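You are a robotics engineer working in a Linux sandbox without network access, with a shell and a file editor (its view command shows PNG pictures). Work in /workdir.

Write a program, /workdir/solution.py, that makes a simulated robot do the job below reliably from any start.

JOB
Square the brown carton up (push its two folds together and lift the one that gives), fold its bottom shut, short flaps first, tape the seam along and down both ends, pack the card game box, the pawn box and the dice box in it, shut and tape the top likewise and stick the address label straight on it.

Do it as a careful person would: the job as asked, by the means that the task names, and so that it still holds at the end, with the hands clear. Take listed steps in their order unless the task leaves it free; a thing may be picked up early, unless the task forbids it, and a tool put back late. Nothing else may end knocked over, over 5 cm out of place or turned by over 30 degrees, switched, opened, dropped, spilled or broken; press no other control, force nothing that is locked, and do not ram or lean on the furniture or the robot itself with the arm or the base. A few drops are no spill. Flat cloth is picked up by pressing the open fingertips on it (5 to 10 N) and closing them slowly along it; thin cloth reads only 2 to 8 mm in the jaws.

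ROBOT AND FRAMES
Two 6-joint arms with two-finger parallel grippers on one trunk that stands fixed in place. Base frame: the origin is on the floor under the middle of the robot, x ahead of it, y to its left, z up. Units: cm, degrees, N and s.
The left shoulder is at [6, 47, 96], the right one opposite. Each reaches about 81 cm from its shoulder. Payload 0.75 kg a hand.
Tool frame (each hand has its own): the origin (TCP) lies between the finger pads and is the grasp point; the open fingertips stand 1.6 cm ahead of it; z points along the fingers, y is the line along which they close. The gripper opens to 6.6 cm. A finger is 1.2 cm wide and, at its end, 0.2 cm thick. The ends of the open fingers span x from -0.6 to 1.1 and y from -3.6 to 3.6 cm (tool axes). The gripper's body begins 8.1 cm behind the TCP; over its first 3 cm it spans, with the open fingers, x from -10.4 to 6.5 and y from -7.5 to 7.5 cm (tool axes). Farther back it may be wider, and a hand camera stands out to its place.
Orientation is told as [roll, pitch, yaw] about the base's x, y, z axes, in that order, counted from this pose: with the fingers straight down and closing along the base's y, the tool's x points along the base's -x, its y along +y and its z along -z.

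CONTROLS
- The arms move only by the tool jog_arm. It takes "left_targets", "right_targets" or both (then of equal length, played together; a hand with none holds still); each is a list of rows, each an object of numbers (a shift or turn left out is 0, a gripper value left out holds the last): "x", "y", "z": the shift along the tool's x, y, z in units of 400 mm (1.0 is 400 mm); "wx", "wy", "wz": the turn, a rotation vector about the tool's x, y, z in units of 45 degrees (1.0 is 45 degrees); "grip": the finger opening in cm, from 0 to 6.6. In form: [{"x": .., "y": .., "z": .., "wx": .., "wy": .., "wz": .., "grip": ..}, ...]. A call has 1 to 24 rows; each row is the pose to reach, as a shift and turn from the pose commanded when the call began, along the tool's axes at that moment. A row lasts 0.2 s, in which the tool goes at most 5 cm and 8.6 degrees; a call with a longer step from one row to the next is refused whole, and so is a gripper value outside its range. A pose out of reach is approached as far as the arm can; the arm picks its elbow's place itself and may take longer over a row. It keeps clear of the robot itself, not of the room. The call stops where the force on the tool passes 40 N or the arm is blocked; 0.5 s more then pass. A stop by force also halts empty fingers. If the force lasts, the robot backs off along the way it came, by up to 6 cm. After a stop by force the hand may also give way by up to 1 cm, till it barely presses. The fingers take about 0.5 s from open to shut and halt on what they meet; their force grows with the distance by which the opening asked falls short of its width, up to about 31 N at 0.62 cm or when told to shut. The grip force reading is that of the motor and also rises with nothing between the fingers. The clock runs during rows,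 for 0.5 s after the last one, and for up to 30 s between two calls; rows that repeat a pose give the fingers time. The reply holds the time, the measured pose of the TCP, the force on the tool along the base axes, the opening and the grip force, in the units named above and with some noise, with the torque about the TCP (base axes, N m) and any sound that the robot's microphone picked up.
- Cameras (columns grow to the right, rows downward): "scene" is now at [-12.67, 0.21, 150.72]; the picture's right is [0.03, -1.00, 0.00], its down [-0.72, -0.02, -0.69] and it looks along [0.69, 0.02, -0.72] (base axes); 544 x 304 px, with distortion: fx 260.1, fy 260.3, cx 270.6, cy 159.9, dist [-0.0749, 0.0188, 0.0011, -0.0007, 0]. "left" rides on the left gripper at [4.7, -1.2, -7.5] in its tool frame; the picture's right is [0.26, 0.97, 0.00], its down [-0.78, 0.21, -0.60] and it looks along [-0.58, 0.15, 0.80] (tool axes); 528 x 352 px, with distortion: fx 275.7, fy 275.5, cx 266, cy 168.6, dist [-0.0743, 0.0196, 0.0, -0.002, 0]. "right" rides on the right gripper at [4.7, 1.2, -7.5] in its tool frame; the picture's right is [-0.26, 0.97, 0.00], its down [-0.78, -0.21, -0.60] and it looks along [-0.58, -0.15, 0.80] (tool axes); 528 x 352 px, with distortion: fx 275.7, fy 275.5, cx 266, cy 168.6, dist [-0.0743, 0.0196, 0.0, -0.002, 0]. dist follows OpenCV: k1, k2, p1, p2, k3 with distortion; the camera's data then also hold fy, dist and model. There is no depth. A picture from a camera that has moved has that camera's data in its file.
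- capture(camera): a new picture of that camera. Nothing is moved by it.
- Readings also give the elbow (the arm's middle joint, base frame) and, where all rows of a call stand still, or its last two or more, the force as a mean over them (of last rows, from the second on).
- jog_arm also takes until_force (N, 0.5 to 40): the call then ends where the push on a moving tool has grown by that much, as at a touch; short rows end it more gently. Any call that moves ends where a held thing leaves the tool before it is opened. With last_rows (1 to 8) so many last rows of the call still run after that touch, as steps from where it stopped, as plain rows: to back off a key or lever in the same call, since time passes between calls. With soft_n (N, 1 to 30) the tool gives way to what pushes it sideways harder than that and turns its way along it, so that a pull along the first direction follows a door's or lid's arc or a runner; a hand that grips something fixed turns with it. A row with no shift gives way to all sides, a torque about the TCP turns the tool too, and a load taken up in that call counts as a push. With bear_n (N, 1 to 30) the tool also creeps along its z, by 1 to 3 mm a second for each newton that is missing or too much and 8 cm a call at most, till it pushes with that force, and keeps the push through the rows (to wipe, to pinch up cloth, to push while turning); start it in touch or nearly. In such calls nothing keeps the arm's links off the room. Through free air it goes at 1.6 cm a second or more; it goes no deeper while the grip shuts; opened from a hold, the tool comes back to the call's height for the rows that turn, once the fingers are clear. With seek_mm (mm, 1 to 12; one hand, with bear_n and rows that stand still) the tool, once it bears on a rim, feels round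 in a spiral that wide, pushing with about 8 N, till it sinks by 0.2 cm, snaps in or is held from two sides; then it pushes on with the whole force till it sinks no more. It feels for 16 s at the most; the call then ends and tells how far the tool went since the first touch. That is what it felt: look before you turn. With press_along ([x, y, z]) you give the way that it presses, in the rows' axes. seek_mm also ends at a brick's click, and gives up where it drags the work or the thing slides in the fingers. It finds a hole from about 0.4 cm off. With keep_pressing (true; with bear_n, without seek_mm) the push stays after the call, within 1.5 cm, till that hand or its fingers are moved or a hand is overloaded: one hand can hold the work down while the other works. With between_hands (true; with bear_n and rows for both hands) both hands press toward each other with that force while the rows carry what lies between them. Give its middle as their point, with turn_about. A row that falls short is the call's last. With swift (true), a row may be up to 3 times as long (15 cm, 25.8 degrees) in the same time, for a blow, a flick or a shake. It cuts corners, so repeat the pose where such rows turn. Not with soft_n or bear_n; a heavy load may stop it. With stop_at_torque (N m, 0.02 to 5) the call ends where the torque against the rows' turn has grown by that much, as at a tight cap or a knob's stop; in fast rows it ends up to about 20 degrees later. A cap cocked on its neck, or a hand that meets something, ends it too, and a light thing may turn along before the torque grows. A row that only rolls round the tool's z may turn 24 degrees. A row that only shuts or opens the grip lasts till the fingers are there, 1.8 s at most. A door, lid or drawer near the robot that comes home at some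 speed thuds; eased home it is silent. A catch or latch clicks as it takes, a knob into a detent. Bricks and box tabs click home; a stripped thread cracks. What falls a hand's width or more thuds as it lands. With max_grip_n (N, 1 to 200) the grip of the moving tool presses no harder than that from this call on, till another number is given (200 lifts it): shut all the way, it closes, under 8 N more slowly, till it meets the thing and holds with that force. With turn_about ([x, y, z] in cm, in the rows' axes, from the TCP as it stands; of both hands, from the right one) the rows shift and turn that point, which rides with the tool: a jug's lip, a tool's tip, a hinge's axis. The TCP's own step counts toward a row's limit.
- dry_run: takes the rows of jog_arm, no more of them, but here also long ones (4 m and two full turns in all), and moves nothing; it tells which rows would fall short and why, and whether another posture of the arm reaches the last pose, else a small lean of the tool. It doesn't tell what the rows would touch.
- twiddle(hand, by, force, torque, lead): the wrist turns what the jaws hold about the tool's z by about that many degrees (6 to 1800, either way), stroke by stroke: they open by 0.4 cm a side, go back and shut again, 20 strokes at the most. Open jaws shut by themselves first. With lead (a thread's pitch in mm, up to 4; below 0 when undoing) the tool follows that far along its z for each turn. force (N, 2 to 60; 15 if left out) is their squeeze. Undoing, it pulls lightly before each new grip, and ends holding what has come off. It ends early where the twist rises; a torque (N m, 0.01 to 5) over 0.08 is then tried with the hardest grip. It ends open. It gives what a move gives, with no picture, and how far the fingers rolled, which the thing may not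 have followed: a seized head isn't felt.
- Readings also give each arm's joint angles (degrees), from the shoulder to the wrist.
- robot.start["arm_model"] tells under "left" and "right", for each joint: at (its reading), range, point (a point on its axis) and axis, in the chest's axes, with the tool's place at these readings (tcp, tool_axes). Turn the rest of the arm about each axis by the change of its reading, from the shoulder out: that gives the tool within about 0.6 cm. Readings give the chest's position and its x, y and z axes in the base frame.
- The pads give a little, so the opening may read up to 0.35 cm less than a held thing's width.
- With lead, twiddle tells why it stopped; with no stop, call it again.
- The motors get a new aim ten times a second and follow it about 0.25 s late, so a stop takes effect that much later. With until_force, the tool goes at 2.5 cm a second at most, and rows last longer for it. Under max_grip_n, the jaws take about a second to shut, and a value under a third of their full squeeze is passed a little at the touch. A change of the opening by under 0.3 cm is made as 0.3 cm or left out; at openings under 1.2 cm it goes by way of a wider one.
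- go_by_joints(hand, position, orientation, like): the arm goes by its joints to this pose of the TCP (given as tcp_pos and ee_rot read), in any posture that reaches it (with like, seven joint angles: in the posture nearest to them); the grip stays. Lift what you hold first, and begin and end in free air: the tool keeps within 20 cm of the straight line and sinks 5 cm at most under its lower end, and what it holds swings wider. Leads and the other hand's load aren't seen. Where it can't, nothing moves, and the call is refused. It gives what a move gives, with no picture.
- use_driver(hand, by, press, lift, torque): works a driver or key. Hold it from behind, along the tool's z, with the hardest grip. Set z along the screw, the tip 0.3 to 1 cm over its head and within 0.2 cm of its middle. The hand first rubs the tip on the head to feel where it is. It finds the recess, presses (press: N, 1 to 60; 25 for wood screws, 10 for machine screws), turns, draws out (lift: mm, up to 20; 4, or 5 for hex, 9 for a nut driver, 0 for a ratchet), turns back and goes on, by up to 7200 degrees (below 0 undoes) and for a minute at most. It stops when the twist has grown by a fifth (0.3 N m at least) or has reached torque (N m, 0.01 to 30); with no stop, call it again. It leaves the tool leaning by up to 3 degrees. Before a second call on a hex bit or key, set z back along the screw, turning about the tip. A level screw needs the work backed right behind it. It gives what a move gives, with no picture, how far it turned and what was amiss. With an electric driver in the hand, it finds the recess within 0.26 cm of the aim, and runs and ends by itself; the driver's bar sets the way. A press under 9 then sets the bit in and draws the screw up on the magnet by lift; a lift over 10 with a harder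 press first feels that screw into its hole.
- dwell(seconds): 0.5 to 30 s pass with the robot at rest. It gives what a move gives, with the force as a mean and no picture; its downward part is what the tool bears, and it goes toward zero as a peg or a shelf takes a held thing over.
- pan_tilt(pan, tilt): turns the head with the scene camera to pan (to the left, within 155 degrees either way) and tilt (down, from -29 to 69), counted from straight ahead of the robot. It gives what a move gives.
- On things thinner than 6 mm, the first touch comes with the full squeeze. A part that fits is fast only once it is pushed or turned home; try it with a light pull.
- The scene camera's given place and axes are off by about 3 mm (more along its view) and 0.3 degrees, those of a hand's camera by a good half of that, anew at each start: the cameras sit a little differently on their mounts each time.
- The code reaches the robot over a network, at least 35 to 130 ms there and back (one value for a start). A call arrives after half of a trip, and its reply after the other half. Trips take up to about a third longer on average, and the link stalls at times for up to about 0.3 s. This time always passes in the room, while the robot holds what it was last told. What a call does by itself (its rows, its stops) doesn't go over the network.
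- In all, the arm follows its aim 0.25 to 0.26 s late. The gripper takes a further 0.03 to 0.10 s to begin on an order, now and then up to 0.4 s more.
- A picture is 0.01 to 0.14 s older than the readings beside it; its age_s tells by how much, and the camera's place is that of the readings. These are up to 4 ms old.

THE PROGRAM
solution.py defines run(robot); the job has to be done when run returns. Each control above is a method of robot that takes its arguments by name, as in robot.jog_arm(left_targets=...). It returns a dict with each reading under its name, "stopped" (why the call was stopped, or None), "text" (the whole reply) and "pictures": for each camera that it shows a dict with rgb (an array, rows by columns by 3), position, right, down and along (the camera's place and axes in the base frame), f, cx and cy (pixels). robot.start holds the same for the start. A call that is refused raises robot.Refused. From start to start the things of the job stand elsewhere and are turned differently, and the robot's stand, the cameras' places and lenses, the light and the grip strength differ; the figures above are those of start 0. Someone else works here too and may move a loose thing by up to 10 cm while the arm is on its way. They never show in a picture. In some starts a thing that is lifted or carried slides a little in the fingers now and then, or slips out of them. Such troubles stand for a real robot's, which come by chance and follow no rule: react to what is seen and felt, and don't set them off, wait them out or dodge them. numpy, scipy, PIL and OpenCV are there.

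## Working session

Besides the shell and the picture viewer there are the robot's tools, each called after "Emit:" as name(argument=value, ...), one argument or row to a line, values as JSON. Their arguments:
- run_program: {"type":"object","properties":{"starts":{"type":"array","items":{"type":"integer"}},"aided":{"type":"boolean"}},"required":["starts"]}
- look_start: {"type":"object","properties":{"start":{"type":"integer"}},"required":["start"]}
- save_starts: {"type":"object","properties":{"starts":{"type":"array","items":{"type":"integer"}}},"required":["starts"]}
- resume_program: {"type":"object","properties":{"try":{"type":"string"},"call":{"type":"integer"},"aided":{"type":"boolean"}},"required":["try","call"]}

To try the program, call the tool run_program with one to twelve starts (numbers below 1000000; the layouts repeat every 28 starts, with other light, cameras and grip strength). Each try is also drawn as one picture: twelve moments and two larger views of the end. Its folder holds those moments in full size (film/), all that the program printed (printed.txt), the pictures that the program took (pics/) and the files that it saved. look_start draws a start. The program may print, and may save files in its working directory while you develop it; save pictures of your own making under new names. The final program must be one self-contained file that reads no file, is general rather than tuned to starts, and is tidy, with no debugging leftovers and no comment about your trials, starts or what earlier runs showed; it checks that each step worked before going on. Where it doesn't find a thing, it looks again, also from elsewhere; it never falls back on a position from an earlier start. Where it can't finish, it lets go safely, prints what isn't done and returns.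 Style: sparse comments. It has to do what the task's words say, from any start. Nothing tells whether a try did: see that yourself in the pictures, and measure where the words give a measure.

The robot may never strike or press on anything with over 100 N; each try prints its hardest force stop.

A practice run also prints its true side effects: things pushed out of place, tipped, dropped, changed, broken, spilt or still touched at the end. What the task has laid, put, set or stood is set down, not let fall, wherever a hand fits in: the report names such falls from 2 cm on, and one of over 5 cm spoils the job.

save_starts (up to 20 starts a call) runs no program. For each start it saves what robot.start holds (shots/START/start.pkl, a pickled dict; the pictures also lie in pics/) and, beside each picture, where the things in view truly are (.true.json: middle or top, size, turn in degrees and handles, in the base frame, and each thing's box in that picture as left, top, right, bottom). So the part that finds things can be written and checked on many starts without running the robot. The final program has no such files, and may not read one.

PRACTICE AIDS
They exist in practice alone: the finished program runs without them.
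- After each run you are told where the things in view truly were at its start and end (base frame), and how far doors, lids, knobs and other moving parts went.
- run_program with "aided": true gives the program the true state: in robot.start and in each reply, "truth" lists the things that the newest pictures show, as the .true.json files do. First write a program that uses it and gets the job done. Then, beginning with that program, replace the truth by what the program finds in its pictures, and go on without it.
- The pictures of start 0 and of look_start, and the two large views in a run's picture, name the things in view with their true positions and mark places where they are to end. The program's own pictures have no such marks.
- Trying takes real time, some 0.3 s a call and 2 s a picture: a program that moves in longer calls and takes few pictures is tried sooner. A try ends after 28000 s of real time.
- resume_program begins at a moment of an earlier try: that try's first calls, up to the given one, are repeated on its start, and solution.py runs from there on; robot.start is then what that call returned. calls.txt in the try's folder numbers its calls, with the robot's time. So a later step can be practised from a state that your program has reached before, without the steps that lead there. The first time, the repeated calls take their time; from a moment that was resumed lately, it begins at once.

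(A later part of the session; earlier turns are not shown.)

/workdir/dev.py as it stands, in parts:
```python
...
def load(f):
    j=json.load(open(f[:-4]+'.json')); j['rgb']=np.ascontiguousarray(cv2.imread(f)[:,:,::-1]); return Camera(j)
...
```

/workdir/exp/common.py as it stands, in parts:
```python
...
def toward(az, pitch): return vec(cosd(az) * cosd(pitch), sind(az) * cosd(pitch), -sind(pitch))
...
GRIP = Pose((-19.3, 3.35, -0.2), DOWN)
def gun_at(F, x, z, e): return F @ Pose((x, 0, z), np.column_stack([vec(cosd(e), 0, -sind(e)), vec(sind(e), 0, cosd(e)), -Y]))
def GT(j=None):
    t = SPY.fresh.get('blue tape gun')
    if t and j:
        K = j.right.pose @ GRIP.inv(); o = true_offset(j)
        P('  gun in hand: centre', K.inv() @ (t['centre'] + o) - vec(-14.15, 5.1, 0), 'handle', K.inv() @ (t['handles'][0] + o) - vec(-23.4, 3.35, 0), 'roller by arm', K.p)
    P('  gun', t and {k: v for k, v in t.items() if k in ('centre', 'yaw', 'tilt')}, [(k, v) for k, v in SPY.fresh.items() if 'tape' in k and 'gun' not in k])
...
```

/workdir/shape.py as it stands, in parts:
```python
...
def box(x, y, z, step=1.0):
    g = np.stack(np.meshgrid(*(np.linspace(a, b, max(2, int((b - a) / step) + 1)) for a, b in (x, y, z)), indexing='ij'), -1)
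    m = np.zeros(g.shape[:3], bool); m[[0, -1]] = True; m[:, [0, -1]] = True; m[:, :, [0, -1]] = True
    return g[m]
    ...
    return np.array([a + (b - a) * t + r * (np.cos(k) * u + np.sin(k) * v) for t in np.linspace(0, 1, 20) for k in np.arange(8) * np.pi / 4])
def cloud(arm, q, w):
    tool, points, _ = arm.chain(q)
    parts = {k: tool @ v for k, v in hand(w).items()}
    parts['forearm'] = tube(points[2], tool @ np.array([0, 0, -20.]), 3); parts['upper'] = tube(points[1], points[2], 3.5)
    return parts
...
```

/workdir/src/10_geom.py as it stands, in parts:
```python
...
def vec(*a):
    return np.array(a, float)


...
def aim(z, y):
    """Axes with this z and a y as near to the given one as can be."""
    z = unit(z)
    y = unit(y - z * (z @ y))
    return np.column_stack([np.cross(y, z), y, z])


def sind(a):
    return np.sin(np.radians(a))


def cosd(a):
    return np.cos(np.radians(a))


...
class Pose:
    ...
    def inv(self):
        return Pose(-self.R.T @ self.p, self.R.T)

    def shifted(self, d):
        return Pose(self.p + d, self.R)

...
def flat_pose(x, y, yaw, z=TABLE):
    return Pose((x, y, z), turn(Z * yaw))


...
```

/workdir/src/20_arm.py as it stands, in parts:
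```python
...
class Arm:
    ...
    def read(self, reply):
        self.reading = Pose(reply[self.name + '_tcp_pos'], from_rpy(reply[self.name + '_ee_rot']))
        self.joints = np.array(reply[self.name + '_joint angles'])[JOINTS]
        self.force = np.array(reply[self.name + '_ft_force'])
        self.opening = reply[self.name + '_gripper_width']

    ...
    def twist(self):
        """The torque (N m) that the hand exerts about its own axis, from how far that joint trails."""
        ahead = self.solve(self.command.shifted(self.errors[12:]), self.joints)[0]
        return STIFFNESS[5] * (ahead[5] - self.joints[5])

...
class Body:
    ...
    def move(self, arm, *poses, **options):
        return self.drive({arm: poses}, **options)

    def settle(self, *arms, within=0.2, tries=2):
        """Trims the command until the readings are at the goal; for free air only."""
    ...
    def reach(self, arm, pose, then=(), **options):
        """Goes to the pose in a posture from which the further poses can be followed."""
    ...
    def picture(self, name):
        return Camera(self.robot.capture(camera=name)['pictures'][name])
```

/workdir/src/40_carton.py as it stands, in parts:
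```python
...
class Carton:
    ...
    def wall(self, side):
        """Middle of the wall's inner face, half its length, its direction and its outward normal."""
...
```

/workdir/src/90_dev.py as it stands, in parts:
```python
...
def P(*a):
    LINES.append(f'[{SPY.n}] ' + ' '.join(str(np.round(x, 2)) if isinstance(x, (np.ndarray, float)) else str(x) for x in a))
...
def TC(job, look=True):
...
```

View /workdir/tmp/m.png

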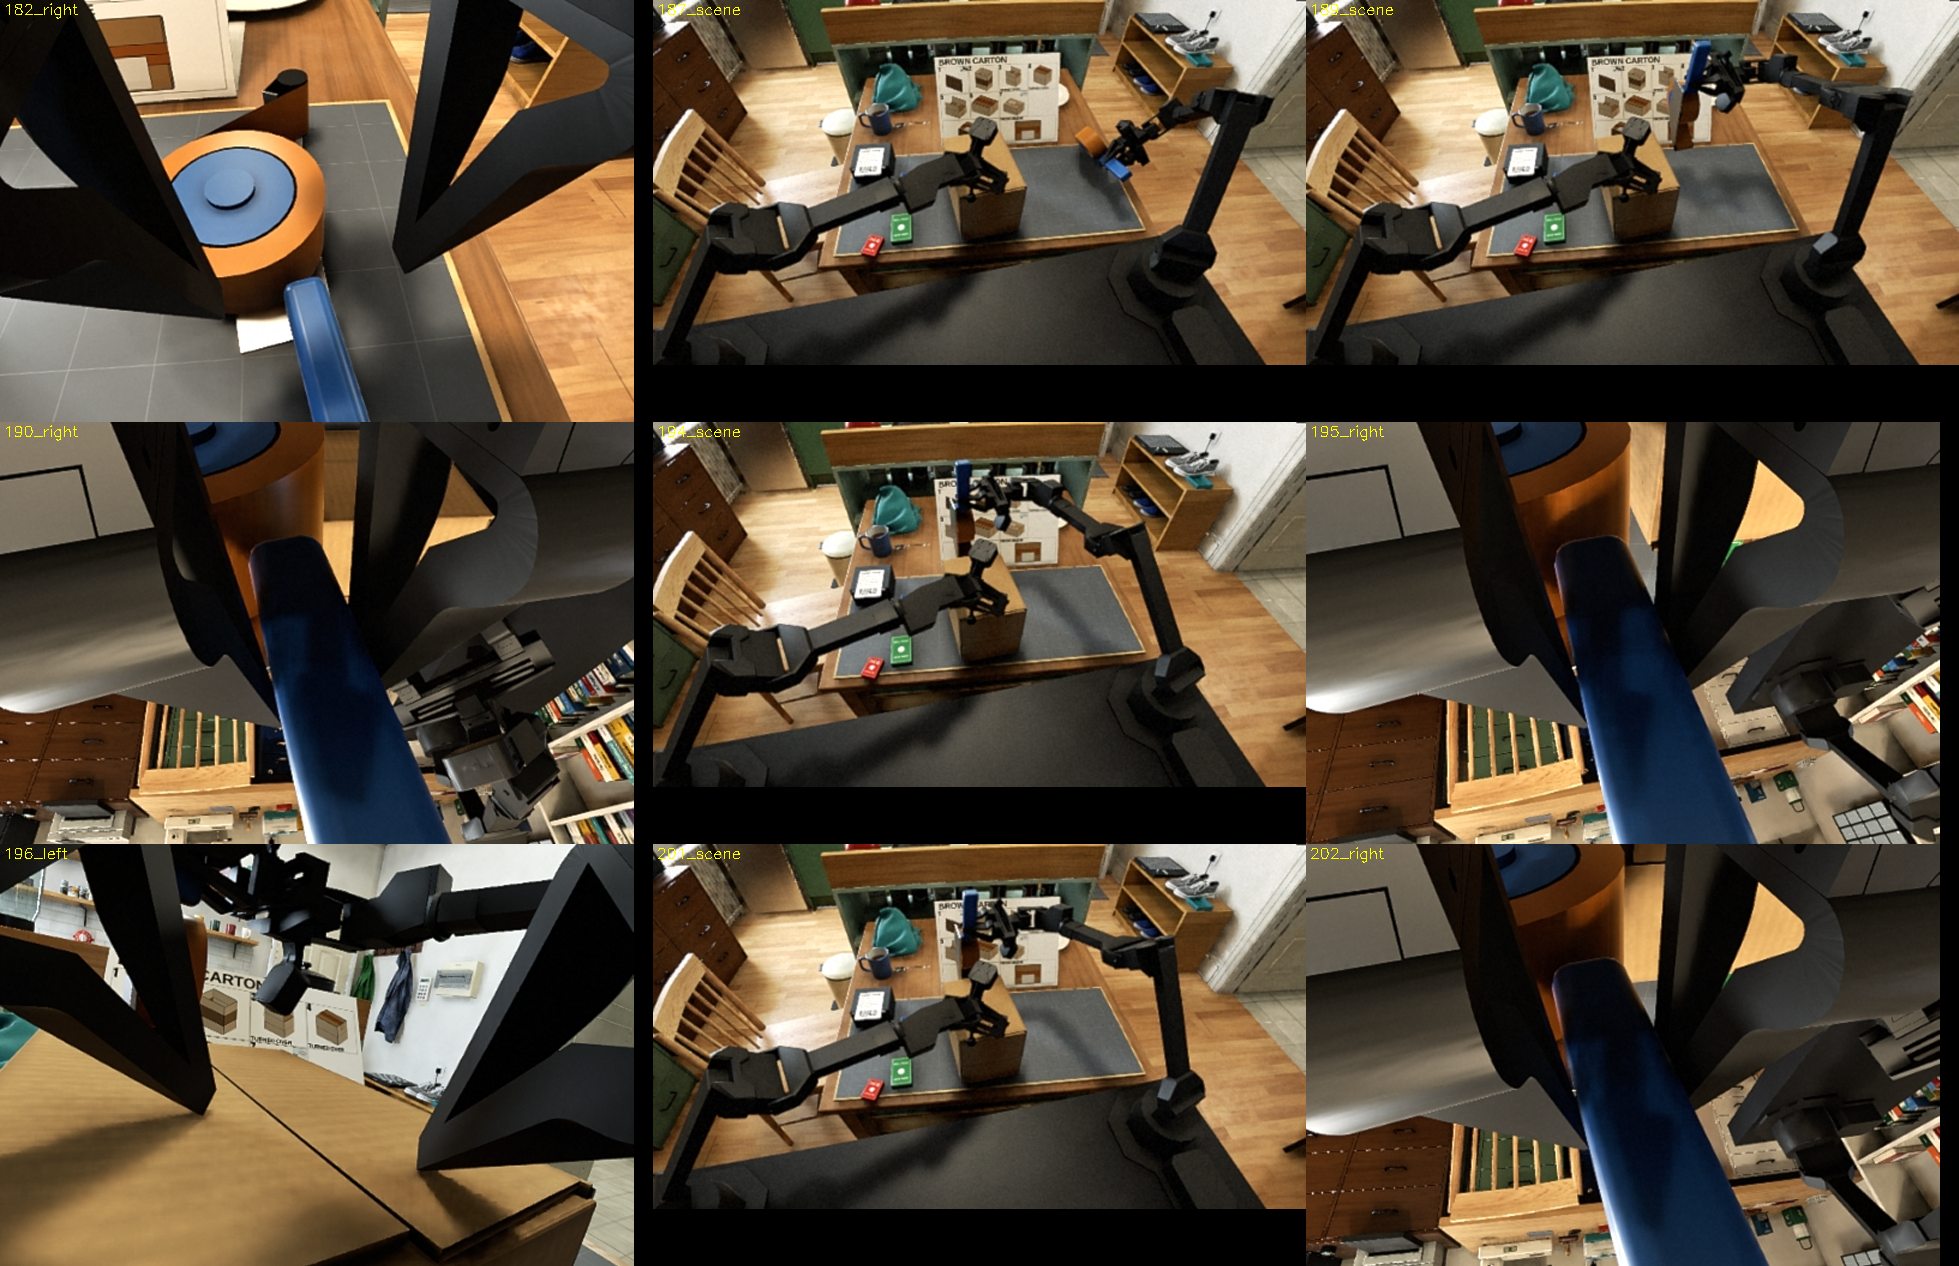

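```bash
cd /workdir
python3 - <<'E'
s=open('/workdir/shape.py').read()
s=s.replace("    parts['forearm']","    if arm.load[0] > 0.15: parts['gun'] = tool @ GUN\n    parts['forearm']")
s=s.replace("def cloud(","""def disc(c, r): return np.array([(c[0] + k * np.cos(a), c[1] + k * np.sin(a), z) for a in np.arange(24) * np.pi / 12 for k, z in ((r, -2.9), (r, 0), (r, 2.6), (r / 2, -2.9))])
GUN = (np.vstack([box((-29.5, -16.5), (2.1, 4.6), (-1.6, 1.6)), disc((-10.5, 6), 5.4), disc((0, 0), 1.2), box((-18, 0), (0, 5), (-2.9, -2.7))]) - (-19.3, 3.35, -0.2)) * (-1, 1, -1)
def cloud(""")
open('/workdir/shape.py','w').write(s)
E
cat > exp/b.py <<'E'
def experiment(j):
    L, R = j.left, j.right
    F = j.planned
    R.contact = GRIP.inv() @ np.zeros(3)
    def go(x, z, e, fx, fz, speed=3):
        j.move(R, gun_at(F, x, z, e) @ GRIP, speed=speed, push={R: F.R @ vec(fx, 0, fz)})
        P('want', (x, z), 'roller', F.inv() @ (R.pose @ GRIP.inv()).p, 'tw', R.twist(), 'F', R.force)
    R.push = F.R @ vec(-0.5, 0, 0)
    go(12.4, -5, 88, -4, 0)
    for z in (-3, -1, 0): go(12.4, z, 88, -4, 0)
    TC(j); GT(j)
    for a in (30, 60, 90): go(11.2 + 1.2 * cosd(a), 0.2 + 1.2 * sind(a), 88, -4 * cosd(a), -5 * sind(a))
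    TC(j); GT(j); j.picture('left')
    for x in (9, 7, 5, 3): go(x, 1.4, 88, 0, -5)
    TC(j); GT(j); j.picture('left'); j.picture('right'); P([k for k in SPY.truth if 'carton' not in k])
E
./mk exp/b.py 039_start0 163
```

```text
ok time 17
right [15. 20. 44. 89. 78. 71.] [17. 45. 81. 93. 81. 90.]
```

Emit:
resume_program(
  try="039_start0",
  call=163,
  aided=true,
)

```text
start 0: the program ran to its end; ended at 249 s after 17 calls; force stops 0; side effects: swap carton back bottom is still touched; swap carton front bottom is still touched; swap gun is still touched; picture: runs/040_start0/film.png
truly, at the start (base frame, cm): card game box middle [38.0, 9.3, 77.0], turned -94.0 degrees; brown carton inside top [42.0, -8.8, 84.2], turned -97.0 degrees; pawn box middle [53.7, 5.5, 77.4], turned -16.0 degrees; dice box middle [33.9, 17.3, 76.9], turned -115.0 degrees; address label middle [60.5, 16.8, 83.4], turned -97.0 degrees; brown carton front bottom flap middle [37.4, -8.3, 76.1], turned to 0.0 degrees (shut 90.0, open 0.0); brown carton left bottom flap middle [38.1, -5.3, 76.7], turned to 0.0 degrees (shut 90.0, open 0.0); brown carton back bottom flap middle [35.6, -24.2, 77.0], turned to 0.0 degrees (shut 90.0, open 0.0); brown carton left wall middle [46.8, -6.3, 76.7], turned to 2.0 degrees (shut 90.0, open 0.0); brown carton back wall middle [44.6, -25.2, 77.0], turned to 178.0 degrees (shut 90.0, open 0.0); packing board middle [47.5, -17.5, 75.4], turned -97.0 degrees; label feeder middle [63.1, 16.5, 79.6], turned -97.0 degrees; brown carton left top flap middle [55.5, -7.3, 76.7], turned to 0.0 degrees (shut 90.0, open 0.0); brown carton front top flap middle [55.5, -10.4, 76.1], turned to 0.0 degrees (shut 90.0, open 0.0);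 brown carton back top flap middle [53.7, -26.2, 77.0], turned to 0.0 degrees (shut 90.0, open 0.0)
truly, at the end (base frame, cm): brown carton middle [42.5, -6.2, 89.0], turned -178.0 degrees; card game box middle [38.0, 9.3, 77.0], turned -94.0 degrees; brown carton inside top [42.9, -14.3, 93.5], turned -178.0 degrees; dice box middle [33.9, 17.3, 76.9], turned -115.0 degrees; address label middle [60.5, 16.8, 83.4], turned -97.0 degrees; brown carton right bottom flap middle [35.4, -14.8, 93.3], turned to 96.3 degrees (shut 90.0, open 0.0); brown carton back bottom flap middle [42.4, -18.5, 94.1], turned to 90.4 degrees (shut 90.0, open 0.0); brown carton front bottom flap middle [42.7, -10.2, 94.1], turned to 90.4 degrees (shut 90.0, open 0.0); brown carton right wall middle [31.4, -14.8, 89.0], turned to 87.6 degrees (shut 90.0, open 0.0); blue tape gun middle [53.5, -15.0, 109.7], turned 5.0 degrees; brown carton back wall middle [42.6, -22.5, 89.0], turned to 92.4 degrees (shut 90.0, open 0.0); brown carton left bottom flap middle [49.7, -13.9, 93.3], turned to 96.2 degrees (shut 90.0, open 0.0); brown carton right top flap middle [31.4, -14.8, 80.3], turned to 0.0 degrees (shut 90.0, open 0.0); brown carton front top flap middle [42.6, -6.2, 79.9], turned to 0.9 degrees (shut 90.0, open 0.0); packing board middle [47.5, -17.5, 75.4], turned -97.0 degrees; carton leaflet middle [77.8, -28.3, 88.3], turned -97.0 degrees
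truly, parts that move: brown carton front bottom flap turns from 90 (shut) to 0 (open) degrees: 0 at the start, 0 to 90.4 on the way, 90.4 at the end; brown carton left bottom flap turns from 90 (shut) to 0 (open) degrees: 0 at the start, 0 to 96.2 on the way, 96.2 at the end; brown carton back bottom flap turns from 90 (shut) to 0 (open) degrees: 0 at the start, 0 to 90.4 on the way, 90.4 at the end; brown carton left wall turns from 90 (shut) to 0 (open) degrees: 2 at the start, 2 to 2 on the way, 2 at the end; brown carton back wall turns from 90 (shut) to 0 (open) degrees: 178 at the start, 92.4 to 178 on the way, 92.4 at the end; brown carton left top flap turns from 90 (shut) to 0 (open) degrees: 0 at the start, 0 to 0 on the way, 0 at the end; brown carton front top flap turns from 90 (shut) to 0 (open) degrees: 0 at the start, 0 to 1.6 on the way, 0.9 at the end; brown carton back top flap turns from 90 (shut) to 0 (open) degrees: 0 at the start, 0 to 0 on the way, 0 at the end
```

```bash
cd /workdir && ./lg; ./see 3 1.2 6
```

```text
runs/040_start0
[164] want (12.4, -5) roller [11.96 -0.36 -5.28] tw 0.62 F [-5.8 -2.5 -4.3]
[165] want (12.4, -3) roller [11.99 -0.24 -2.97] tw 0.6 F [ 4.8  1.1 -7.9]
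[166] want (12.4, -1) roller [11.96 -0.19 -1.12] tw 0.58 F [ 6.2  1.1 -7. ]
[167] want (12.4, 0) roller [11.96 -0.11 -0.19] tw 0.68 F [ 6.2  0.  -6.8]
[168]   C [ 43.1 -14.2  89. ] yaw 2.7 z [ 0. -0. -1.] th 87.6 bottom r=96 f=90 b=90 top r=0 f=1
[168]   gun in hand: centre [ 0.29  0.18 -0.02] handle [ 0.18 -0.01  0.2 ] roller by arm [ 55.15 -13.41  93.79]
[168]   gun {'centre': [59.6, -13.1, 107.8], 'yaw': 22.0, 'tilt': 91} []
[169] want (np.float64(12.239230484541325), np.float64(0.7999999999999998)) roller [11.95 -0.3   0.26] tw 0.44 F [ 5.1  1.1 -6.4]
[170] want (np.float64(11.799999999999999), np.float64(1.2392304845413262)) roller [11.92 -0.69 -0.25] tw 0.34 F [14.8  3.4 -4. ]
[171] want (np.float64(11.2), np.float64(1.4)) roller [11.88 -0.81 -0.19] tw 0.02 F [13.2  3.4 -2.8]
[172]   C [ 43.1 -14.2  89. ] yaw 2.7 z [ 0. -0. -1.] th 87.6 bottom r=96 f=90 b=90 top r=0 f=1
[172]   gun in hand: centre [0.32 0.14 0.03] handle [ 0.24 -0.05  0.25] roller by arm [ 55.11 -14.12  93.79]
[172]   gun {'centre': [59.1, -13.5, 107.9], 'yaw': -7.0, 'tilt': 89} []
[174] SOUND heard: rip
[174] want (9, 1.4) roller [11.17 -1.39 -0.12] tw 0.61 F [14.9  3.3 -2.9]
[175] want (7, 1.4) roller [ 9.71 -1.76 -0.04] tw 0.72 F [14.5  2.1 -4. ]
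[176] want (5, 1.4) roller [ 8.   -2.1   0.05] tw 0.8 F [14.5  1.5 -3.9]
[177] SOUND heard: rip
[177] want (3, 1.4) roller [ 6.34 -1.87  0.76] tw 0.9 F [13.2  0.4 -2. ]
[178]   C [ 43.  -14.2  89. ] yaw 2.4 z [ 0. -0. -1.] th 87.6 bottom r=96 f=90 b=90 top r=0 f=1
[178]   gun in hand: centre [ 0.04  1.48 -0.18] handle [ 0.64 -0.86  0.29] roller by arm [ 49.64 -15.5   94.74]
[178]   gun {'centre': [53.5, -15.0, 109.7], 'yaw': 5.0, 'tilt': 92} []
[180] ['card game box', 'dice box', 'address label', 'blue tape gun', 'packing board', 'label feeder', 'pawn box']
[180] real time 33.67
```

View /workdir/tmp/m.png

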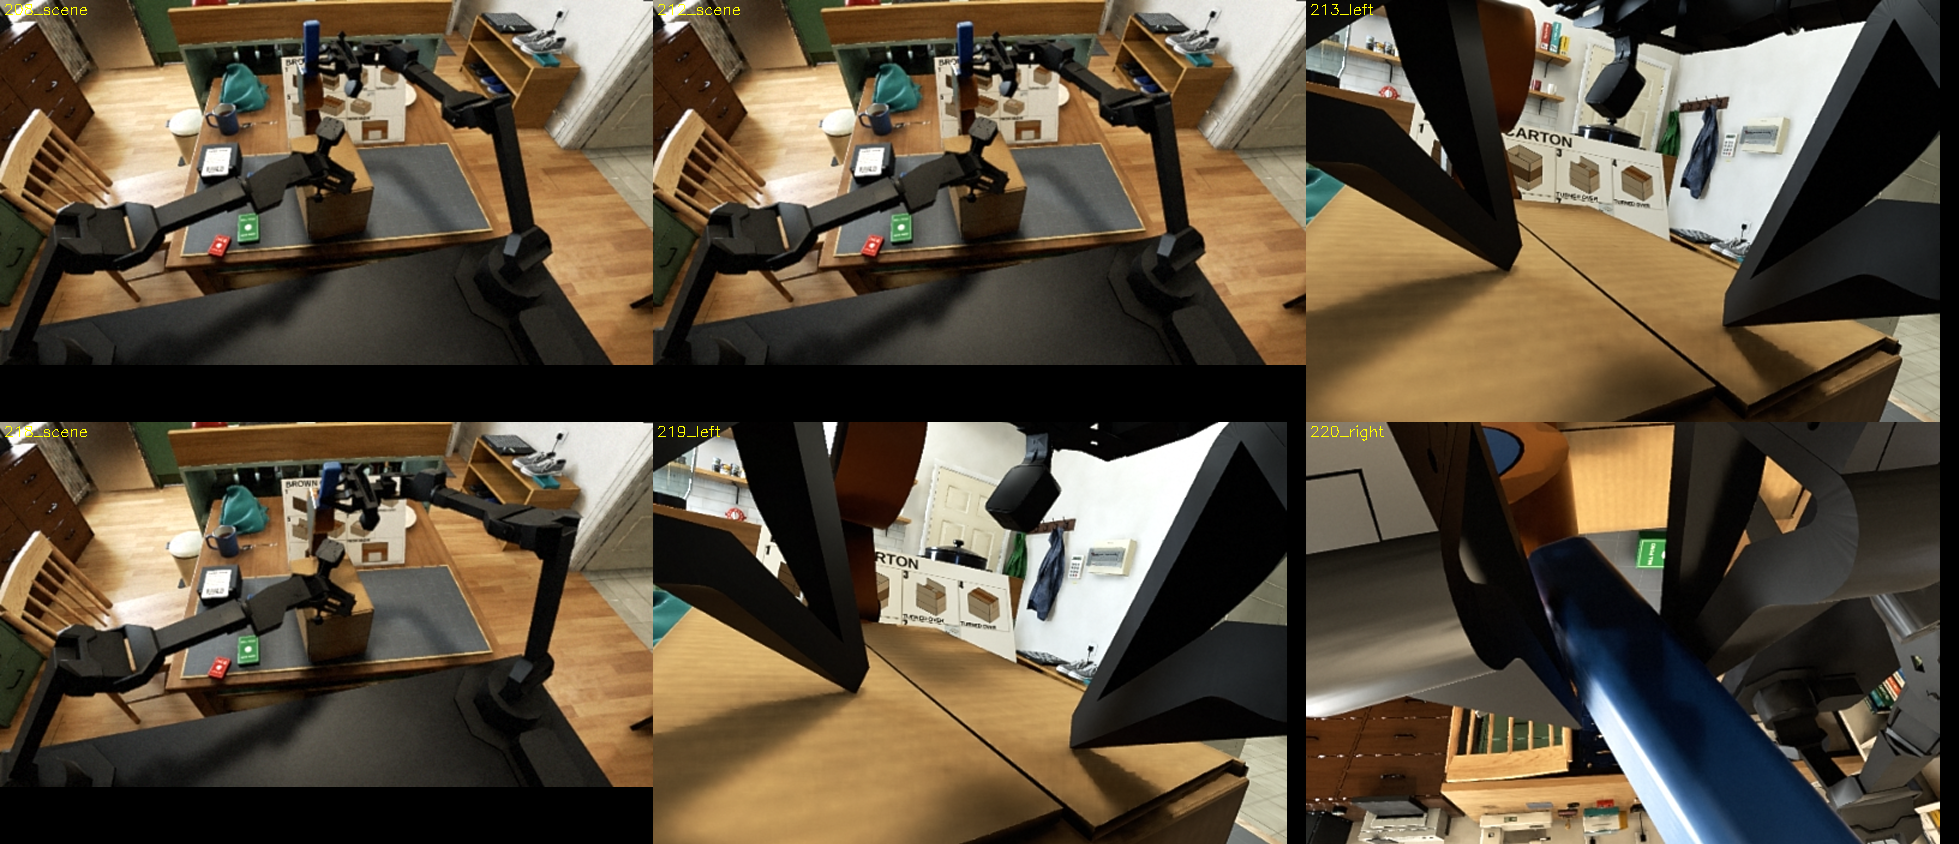

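```bash
cd /workdir && ls runs/040_start0/film; python3 -c "
import cv2
print(cv2.imread('runs/040_start0/film.png').shape)"; python3 - <<'E'
import pickle
d=pickle.load(open('/workdir/runs/040_start0/dev.pkl','rb'))
for e in d['log'][-8:-3]: print({k:v for k,v in e.items() if k in('n','heard','sound','right_gripper_width','right_gripper_force','right_torque')})
E
```

```text
00_214s.png
01_226s.png
02_226s.png
03_236s.png
04_236s.png
05_241s.png
06_241s.png
07_244s.png
08_244s.png
09_249s.png
10_249s.png
11_249s.png
(1000, 1280, 3)
{'n': 173}
{'right_torque': [-0.04, -0.73, 0.09], 'right_gripper_width': 2.23, 'right_gripper_force': 31.4, 'heard': 'rip', 'n': 174}
{'right_torque': [0.02, -0.84, 0.05], 'right_gripper_width': 2.31, 'right_gripper_force': 31.1, 'n': 175}
{'right_torque': [-0.04, -1.03, 0.06], 'right_gripper_width': 2.44, 'right_gripper_force': 31.2, 'n': 176}
{'right_torque': [0.05, -1.17, 0.04], 'right_gripper_width': 2.55, 'right_gripper_force': 31.7, 'heard': 'rip', 'n': 177}
```

View /workdir/runs/040_start0/film.png

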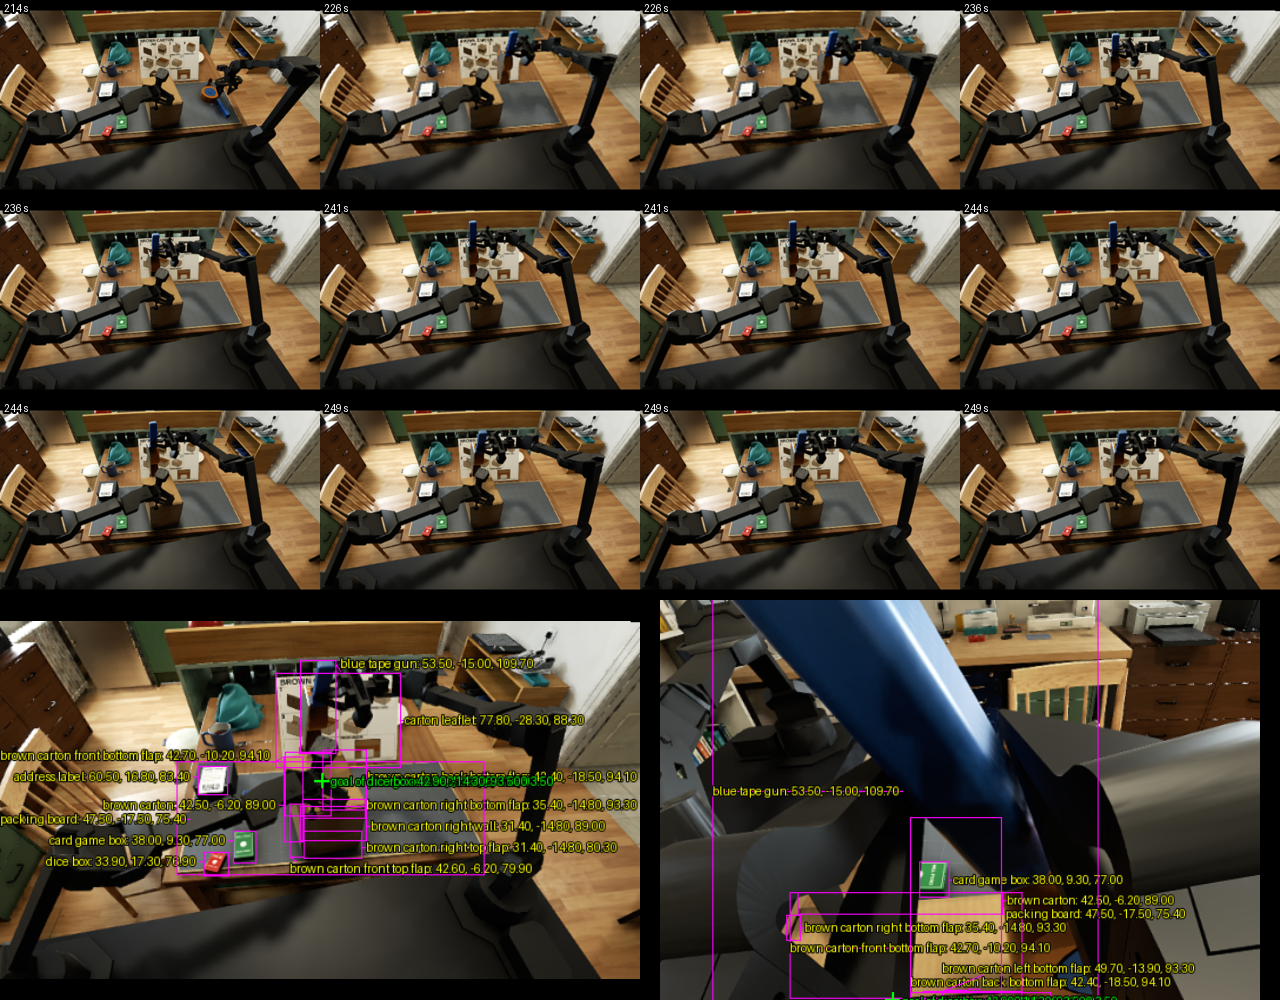

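```bash
cd /workdir && cat > exp/b.py <<'E'
def experiment(j):
    L, R = j.left, j.right
    F = flat_pose(48, -36, 0)
    R.contact = GRIP.inv() @ np.zeros(3)
    def go(x, z, e, fx=0, fz=0, speed=3):
        j.move(R, gun_at(F, x, z, e) @ GRIP, speed=speed, push={R: F.R @ vec(fx, 0, fz)})
        P('want', vec(x, z, e), 'roller', F.inv() @ (R.pose @ GRIP.inv()).p, 'tw', R.twist(), 'F', R.force, 'w', R.opening)
    j.move(L, L.goal.shifted(vec(-4, 4, 6)), Pose((30, -14, 98), aim(toward(-62, 8), X)))
    go(8, 4, 80, speed=10); j.settle(R); go(8, 2, 80); j.picture('left')
    go(8, 1.2, 80, 0, -6); j.picture('left')
    for x in (7, 6, 4, 2, 0, -2): go(x, 1.2, 80, 0, -6)
    j.picture('left'); j.picture('scene'); GT(j)
    go(-2, 3, 80); go(-4, 5, 80); go(-6, 5, 80)
    j.picture('left'); j.picture('scene'); GT(j)
E
./mk exp/b.py 039_start0 152
```

```text
FAST JOINT 152 left [  0.  -0.   5. -15.  -7.  14.] [ 74.  26.  77. -48.  29.  55.]
FAST JOINT 152 left [  0.   2.   4. -26.  -5.  24.] [ 74.  26.  82. -63.  21.  69.]
FAST JOINT 152 left [ -0.   1.   3. -33.   0.  31.] [ 74.  28.  86. -89.  17.  93.]
FAST JOINT 152 left [ -0.   2.   2. -26.   5.  23.] [  74.   29.   88. -122.   17.  124.]
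FAST JOINT 152 left [ -0.   2.   1. -16.   6.  13.] [  73.   31.   90. -148.   21.  147.]
NEAR 157 right table 0.8 gun
NEAR 159 right table -1.3 gun
NEAR 161 right table 0.4 gun
NEAR 162 right table 0.4 gun
NEAR 163 right table 0.3 gun
NEAR 164 right table 0.2 gun
NEAR 165 right table 0.2 gun
NEAR 166 right table 0.1 gun
ok time 25
left [  71.   26.   55. -164.   17.   40.] [ 74.  42.  92. -30.  47. 160.]
right [-14.  19.  76.  79.  98.  30.] [ -4.  46. 115.  87. 101.  56.]
```

```bash
cd /workdir && sed -i 's/    j.move(L, L.goal.shifted(vec(-4, 4, 6)), Pose((30, -14, 98), aim(toward(-62, 8), X)))/    j.move(L, L.goal.shifted(vec(-6, 6, 8))); j.move(L, Pose((26, -8, 104), aim(toward(-62, 25), X))); j.move(L, Pose((25, -20, 93), aim(toward(-62, 15), X)))/' exp/b.py && ./mk exp/b.py 039_start0 152 | grep -v NEAR.*table
```

```text
FAST JOINT 153 left [ -0.  -1.   3. -15.  -5.  11.] [ 76.  13.  95. -60.  16.  52.]
FAST JOINT 154 left [  1.   6.  -3. -21.   1.  23.] [ 75.  12.  98. -75.  11.  64.]
FAST JOINT 154 left [  1.   5.  -3. -16.   2.  17.] [ 76.  19.  95. -96.  11.  86.]
ok time 27
left [  71.   12.   57. -134.   11.   41.] [ 80.  44.  98. -30.  48. 130.]
right [-14.  19.  76.  79.  98.  30.] [ -4.  46. 115.  87. 101.  56.]
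```

Emit:
resume_program(
  try="039_start0",
  call=152,
  aided=true,
)

```text
start 0: the program ran to its end; ended at 249 s after 22 calls; force stops 0; side effects: swap gun is still touched; picture: runs/041_start0/film.png
truly, at the start (base frame, cm): card game box middle [38.0, 9.3, 77.0], turned -94.0 degrees; brown carton inside top [42.0, -8.8, 84.2], turned -97.0 degrees; pawn box middle [53.7, 5.5, 77.4], turned -16.0 degrees; dice box middle [33.9, 17.3, 76.9], turned -115.0 degrees; address label middle [60.5, 16.8, 83.4], turned -97.0 degrees; brown carton front bottom flap middle [37.4, -8.3, 76.1], turned to 0.0 degrees (shut 90.0, open 0.0); brown carton left bottom flap middle [38.1, -5.3, 76.7], turned to 0.0 degrees (shut 90.0, open 0.0); brown carton back bottom flap middle [35.6, -24.2, 77.0], turned to 0.0 degrees (shut 90.0, open 0.0); brown carton left wall middle [46.8, -6.3, 76.7], turned to 2.0 degrees (shut 90.0, open 0.0); brown carton back wall middle [44.6, -25.2, 77.0], turned to 178.0 degrees (shut 90.0, open 0.0); packing board middle [47.5, -17.5, 75.4], turned -97.0 degrees; label feeder middle [63.1, 16.5, 79.6], turned -97.0 degrees; brown carton left top flap middle [55.5, -7.3, 76.7], turned to 0.0 degrees (shut 90.0, open 0.0); brown carton front top flap middle [55.5, -10.4, 76.1], turned to 0.0 degrees (shut 90.0, open 0.0); brown carton back top flap middle [53.7, -26.2, 77.0], turned to 0.0 degrees (shut 90.0, open 0.0)
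truly, at the end (base frame, cm): brown carton middle [40.7, -3.5, 89.0], turned -175.0 degrees; card game box middle [38.0, 9.3, 77.0], turned -94.0 degrees; brown carton inside top [41.5, -11.7, 93.5], turned -175.0 degrees; pawn box middle [54.8, 5.1, 77.4], turned -13.0 degrees; dice box middle [33.9, 17.3, 76.9], turned -115.0 degrees; address label middle [60.5, 16.8, 83.4], turned -97.0 degrees; blue tape gun middle [44.2, -36.2, 95.3], turned 2.0 degrees; brown carton right wall middle [30.0, -12.7, 89.0], turned to 87.6 degrees (shut 90.0, open 0.0); brown carton right bottom flap middle [34.1, -12.5, 93.3], turned to 95.3 degrees (shut 90.0, open 0.0); brown carton right top flap middle [30.0, -12.7, 80.3], turned to 0.0 degrees (shut 90.0, open 0.0); brown carton back wall middle [41.6, -19.9, 89.0], turned to 92.4 degrees (shut 90.0, open 0.0); brown carton back bottom flap middle [41.3, -16.6, 96.5], turned to 53.4 degrees (shut 90.0, open 0.0); brown carton back top flap middle [41.6, -20.0, 79.9], turned to -1.2 degrees (shut 90.0, open 0.0); brown carton front bottom flap middle [41.0, -6.8, 96.5], turned to 53.4 degrees (shut 90.0, open 0.0); brown carton left bottom flap middle [48.2, -10.9, 93.4], turned to 94.5 degrees (shut 90.0, open 0.0); brown carton front top flap middle [40.8, -3.6, 79.9], turned to 1.6 degrees (shut 90.0, open 0.0)
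truly, parts that move: brown carton front bottom flap turns from 90 (shut) to 0 (open) degrees: 0 at the start, 0 to 90.4 on the way, 53.4 at the end; brown carton left bottom flap turns from 90 (shut) to 0 (open) degrees: 0 at the start, 0 to 94.5 on the way, 94.5 at the end; brown carton back bottom flap turns from 90 (shut) to 0 (open) degrees: 0 at the start, 0 to 90.4 on the way, 53.4 at the end; brown carton left wall turns from 90 (shut) to 0 (open) degrees: 2 at the start, 2 to 2 on the way, 2 at the end; brown carton back wall turns from 90 (shut) to 0 (open) degrees: 178 at the start, 92.4 to 178 on the way, 92.4 at the end; brown carton left top flap turns from 90 (shut) to 0 (open) degrees: 0 at the start, 0 to 0 on the way, 0 at the end; brown carton front top flap turns from 90 (shut) to 0 (open) degrees: 0 at the start, 0 to 1.6 on the way, 1.6 at the end; brown carton back top flap turns from 90 (shut) to 0 (open) degrees: 0 at the start, -1.2 to 1 on the way, -1.2 at the end
```

```bash
cd /workdir && ./lg; ./see 3 1.2 6
```

```text
runs/041_start0
[156] want [ 8.  4. 80.] roller [ 7.51 -0.24  3.5 ] tw -0.13 F [-5.4  1.2 -1.8] w 2.17
[158] want [ 8.  2. 80.] roller [ 7.86 -0.16  1.78] tw -0.22 F [ 0.8 -0.4 -1.4] w 2.17
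[160] want [ 8.   1.2 80. ] roller [7.91 0.09 1.48] tw -0.27 F [-3.   0.3 14.3] w 2.17
[162] want [ 7.   1.2 80. ] roller [7.81 0.04 1.48] tw 0.1 F [ 6.6 -0.2  4.7] w 2.17
[163] want [ 6.   1.2 80. ] roller [ 6.71 -0.32  1.49] tw 0.05 F [ 6.4 -1.3  2.4] w 2.17
[164] want [ 4.   1.2 80. ] roller [ 4.67 -0.36  1.5 ] tw 0.06 F [ 6.2 -1.4  2.7] w 2.17
[165] want [ 2.   1.2 80. ] roller [ 2.71 -0.28  1.51] tw -0.0 F [ 6.5 -0.5  2.6] w 2.17
[166] want [ 0.   1.2 80. ] roller [ 0.82 -0.49  1.49] tw 0.06 F [ 5.8 -0.6  2.4] w 2.17
[167] want [-2.   1.2 80. ] roller [-1.05 -0.44  1.51] tw 0.13 F [4.3 0.2 3.3] w 2.17
[169]   gun in hand: centre [ 0.32 -0.02  0.1 ] handle [ 0.18 -0.02  0.15] roller by arm [ 46.95 -36.44  77.41]
[169]   gun {'centre': [48.6, -36.5, 92.0], 'yaw': -3.0, 'tilt': 89} []
[170] want [-2.  3. 80.] roller [-1.95 -0.09  3.04] tw -0.06 F [ 4.6 -1.  -8. ] w 2.17
[171] want [-4.  5. 80.] roller [-4.23 -0.06  4.79] tw -0.13 F [ 4.2 -1.  -6.5] w 2.17
[172] want [-6.  5. 80.] roller [-6.07  0.04  4.9 ] tw -0.17 F [ 4.8 -1.1 -8. ] w 2.17
[174]   gun in hand: centre [ 0.29 -0.06  0.07] handle [0.23 0.01 0.14] roller by arm [ 41.93 -35.96  80.8 ]
[174]   gun {'centre': [44.2, -36.2, 95.3], 'yaw': 2.0, 'tilt': 90} []
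[174] real time 57.92
```

View /workdir/tmp/m.png

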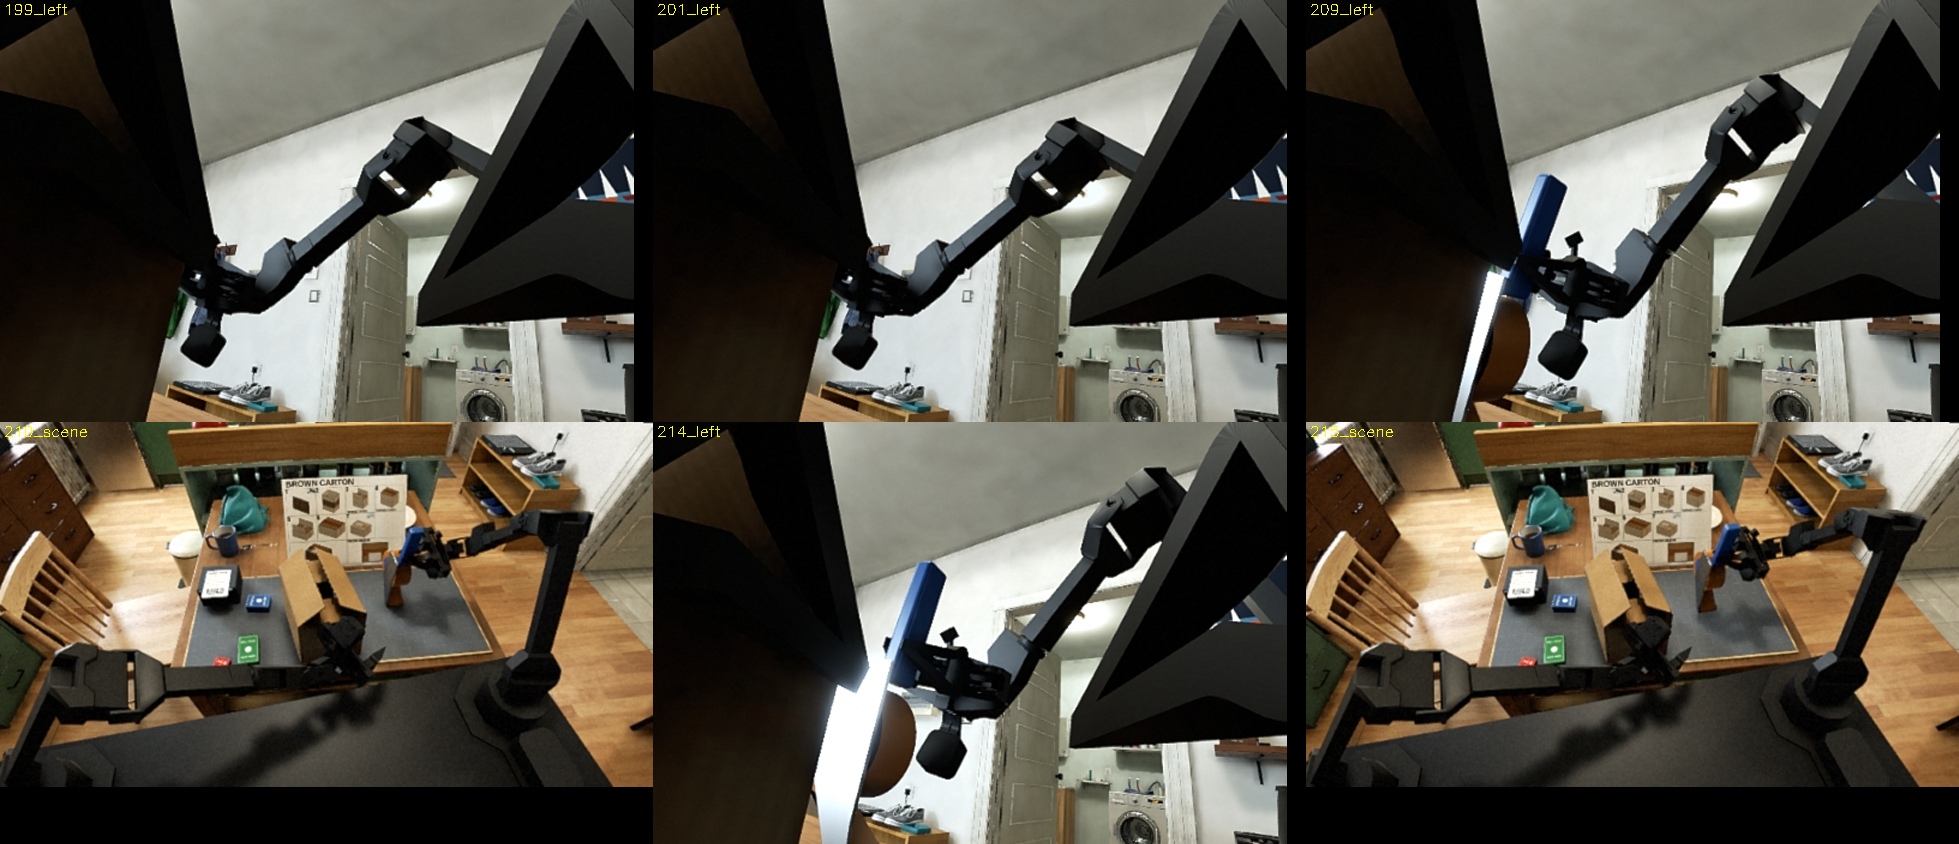

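```bash
cd /workdir
cat > exp/b.py <<'E'
def experiment(j):
    L, R = j.left, j.right
    F = j.planned
    R.contact = GRIP.inv() @ np.zeros(3)
    def go(x, z, e, fx=0, fz=0, speed=3):
        j.move(R, gun_at(F, x, z, e) @ GRIP, speed=speed, push={R: F.R @ vec(fx, 0, fz)})
        P('want', vec(x, z, e), 'roller', F.inv() @ (R.pose @ GRIP.inv()).p, 'tw', R.twist(), 'F', R.force, 'w', R.opening)
    R.push = F.R @ vec(-0.5, 0, 0)
    go(12.4, -5, 88, -4, 0)
    go(12.4, -0.5, 88, -4, 0)
    go(12.4, 0.5, 88, -1.5, 0)
    go(12.4, 2, 88); go(12.4, 5, 85); j.picture('scene'); j.picture('left')
    go(9, 4, 80); go(7, 3, 80); j.picture('scene'); GT(j)
    go(7, 1.5, 80, 0, -6); go(5, 1.5, 80, 0, -6); go(3, 1.5, 80, 0, -6);  j.picture('scene'); GT(j); j.picture('left')
    go(3, 6, 80); j.picture('scene'); j.picture('left')
E
./mk exp/b.py 039_start0 163
```

```text
ok time 22
right [15. 13. 38. 88. 77. 61.] [18. 45. 89. 93. 81. 91.]
```

Emit:
resume_program(
  try="039_start0",
  call=163,
  aided=true,
)

```text
start 0: the program ran to its end; ended at 253 s after 18 calls; force stops 0; side effects: swap carton back bottom is still touched; swap carton front bottom is still touched; swap gun is still touched; picture: runs/042_start0/film.png
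truly, at the start (base frame, cm): card game box middle [38.0, 9.3, 77.0], turned -94.0 degrees; brown carton inside top [42.0, -8.8, 84.2], turned -97.0 degrees; pawn box middle [53.7, 5.5, 77.4], turned -16.0 degrees; dice box middle [33.9, 17.3, 76.9], turned -115.0 degrees; address label middle [60.5, 16.8, 83.4], turned -97.0 degrees; brown carton front bottom flap middle [37.4, -8.3, 76.1], turned to 0.0 degrees (shut 90.0, open 0.0); brown carton left bottom flap middle [38.1, -5.3, 76.7], turned to 0.0 degrees (shut 90.0, open 0.0); brown carton back bottom flap middle [35.6, -24.2, 77.0], turned to 0.0 degrees (shut 90.0, open 0.0); brown carton left wall middle [46.8, -6.3, 76.7], turned to 2.0 degrees (shut 90.0, open 0.0); brown carton back wall middle [44.6, -25.2, 77.0], turned to 178.0 degrees (shut 90.0, open 0.0); packing board middle [47.5, -17.5, 75.4], turned -97.0 degrees; label feeder middle [63.1, 16.5, 79.6], turned -97.0 degrees; brown carton left top flap middle [55.5, -7.3, 76.7], turned to 0.0 degrees (shut 90.0, open 0.0); brown carton front top flap middle [55.5, -10.4, 76.1], turned to 0.0 degrees (shut 90.0, open 0.0); brown carton back top flap middle [53.7, -26.2, 77.0], turned to 0.0 degrees (shut 90.0, open 0.0)
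truly, at the end (base frame, cm): brown carton middle [42.6, -6.1, 89.0], turned -177.0 degrees; card game box middle [38.0, 9.3, 77.0], turned -94.0 degrees; brown carton inside top [43.0, -14.3, 93.5], turned -177.0 degrees; dice box middle [33.9, 17.3, 76.9], turned -115.0 degrees; address label middle [60.5, 16.8, 83.4], turned -97.0 degrees; brown carton right bottom flap middle [35.5, -14.8, 93.3], turned to 96.4 degrees (shut 90.0, open 0.0); brown carton back bottom flap middle [42.5, -18.4, 94.1], turned to 90.5 degrees (shut 90.0, open 0.0); brown carton front bottom flap middle [42.8, -10.2, 94.1], turned to 90.4 degrees (shut 90.0, open 0.0); blue tape gun middle [48.3, -13.9, 114.5], turned 3.0 degrees; brown carton right wall middle [31.5, -14.8, 89.0], turned to 87.6 degrees (shut 90.0, open 0.0); brown carton back wall middle [42.7, -22.5, 89.0], turned to 92.4 degrees (shut 90.0, open 0.0); brown carton right top flap middle [31.5, -14.8, 80.3], turned to 0.0 degrees (shut 90.0, open 0.0); brown carton front top flap middle [42.6, -6.2, 79.9], turned to 0.9 degrees (shut 90.0, open 0.0); packing board middle [47.5, -17.5, 75.4], turned -97.0 degrees; label feeder middle [63.1, 16.5, 79.6], turned -97.0 degrees
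truly, parts that move: brown carton front bottom flap turns from 90 (shut) to 0 (open) degrees: 0 at the start, 0 to 90.4 on the way, 90.4 at the end; brown carton left bottom flap turns from 90 (shut) to 0 (open) degrees: 0 at the start, 0 to 96.2 on the way, 96.2 at the end; brown carton back bottom flap turns from 90 (shut) to 0 (open) degrees: 0 at the start, 0 to 90.5 on the way, 90.5 at the end; brown carton left wall turns from 90 (shut) to 0 (open) degrees: 2 at the start, 2 to 87.6 on the way, 87.6 at the end; brown carton back wall turns from 90 (shut) to 0 (open) degrees: 178 at the start, 92.4 to 178 on the way, 92.4 at the end; brown carton left top flap turns from 90 (shut) to 0 (open) degrees: 0 at the start, 0 to 0 on the way, 0 at the end; brown carton front top flap turns from 90 (shut) to 0 (open) degrees: 0 at the start, 0 to 1.2 on the way, 0.9 at the end; brown carton back top flap turns from 90 (shut) to 0 (open) degrees: 0 at the start, 0 to 0 on the way, 0 at the end
```

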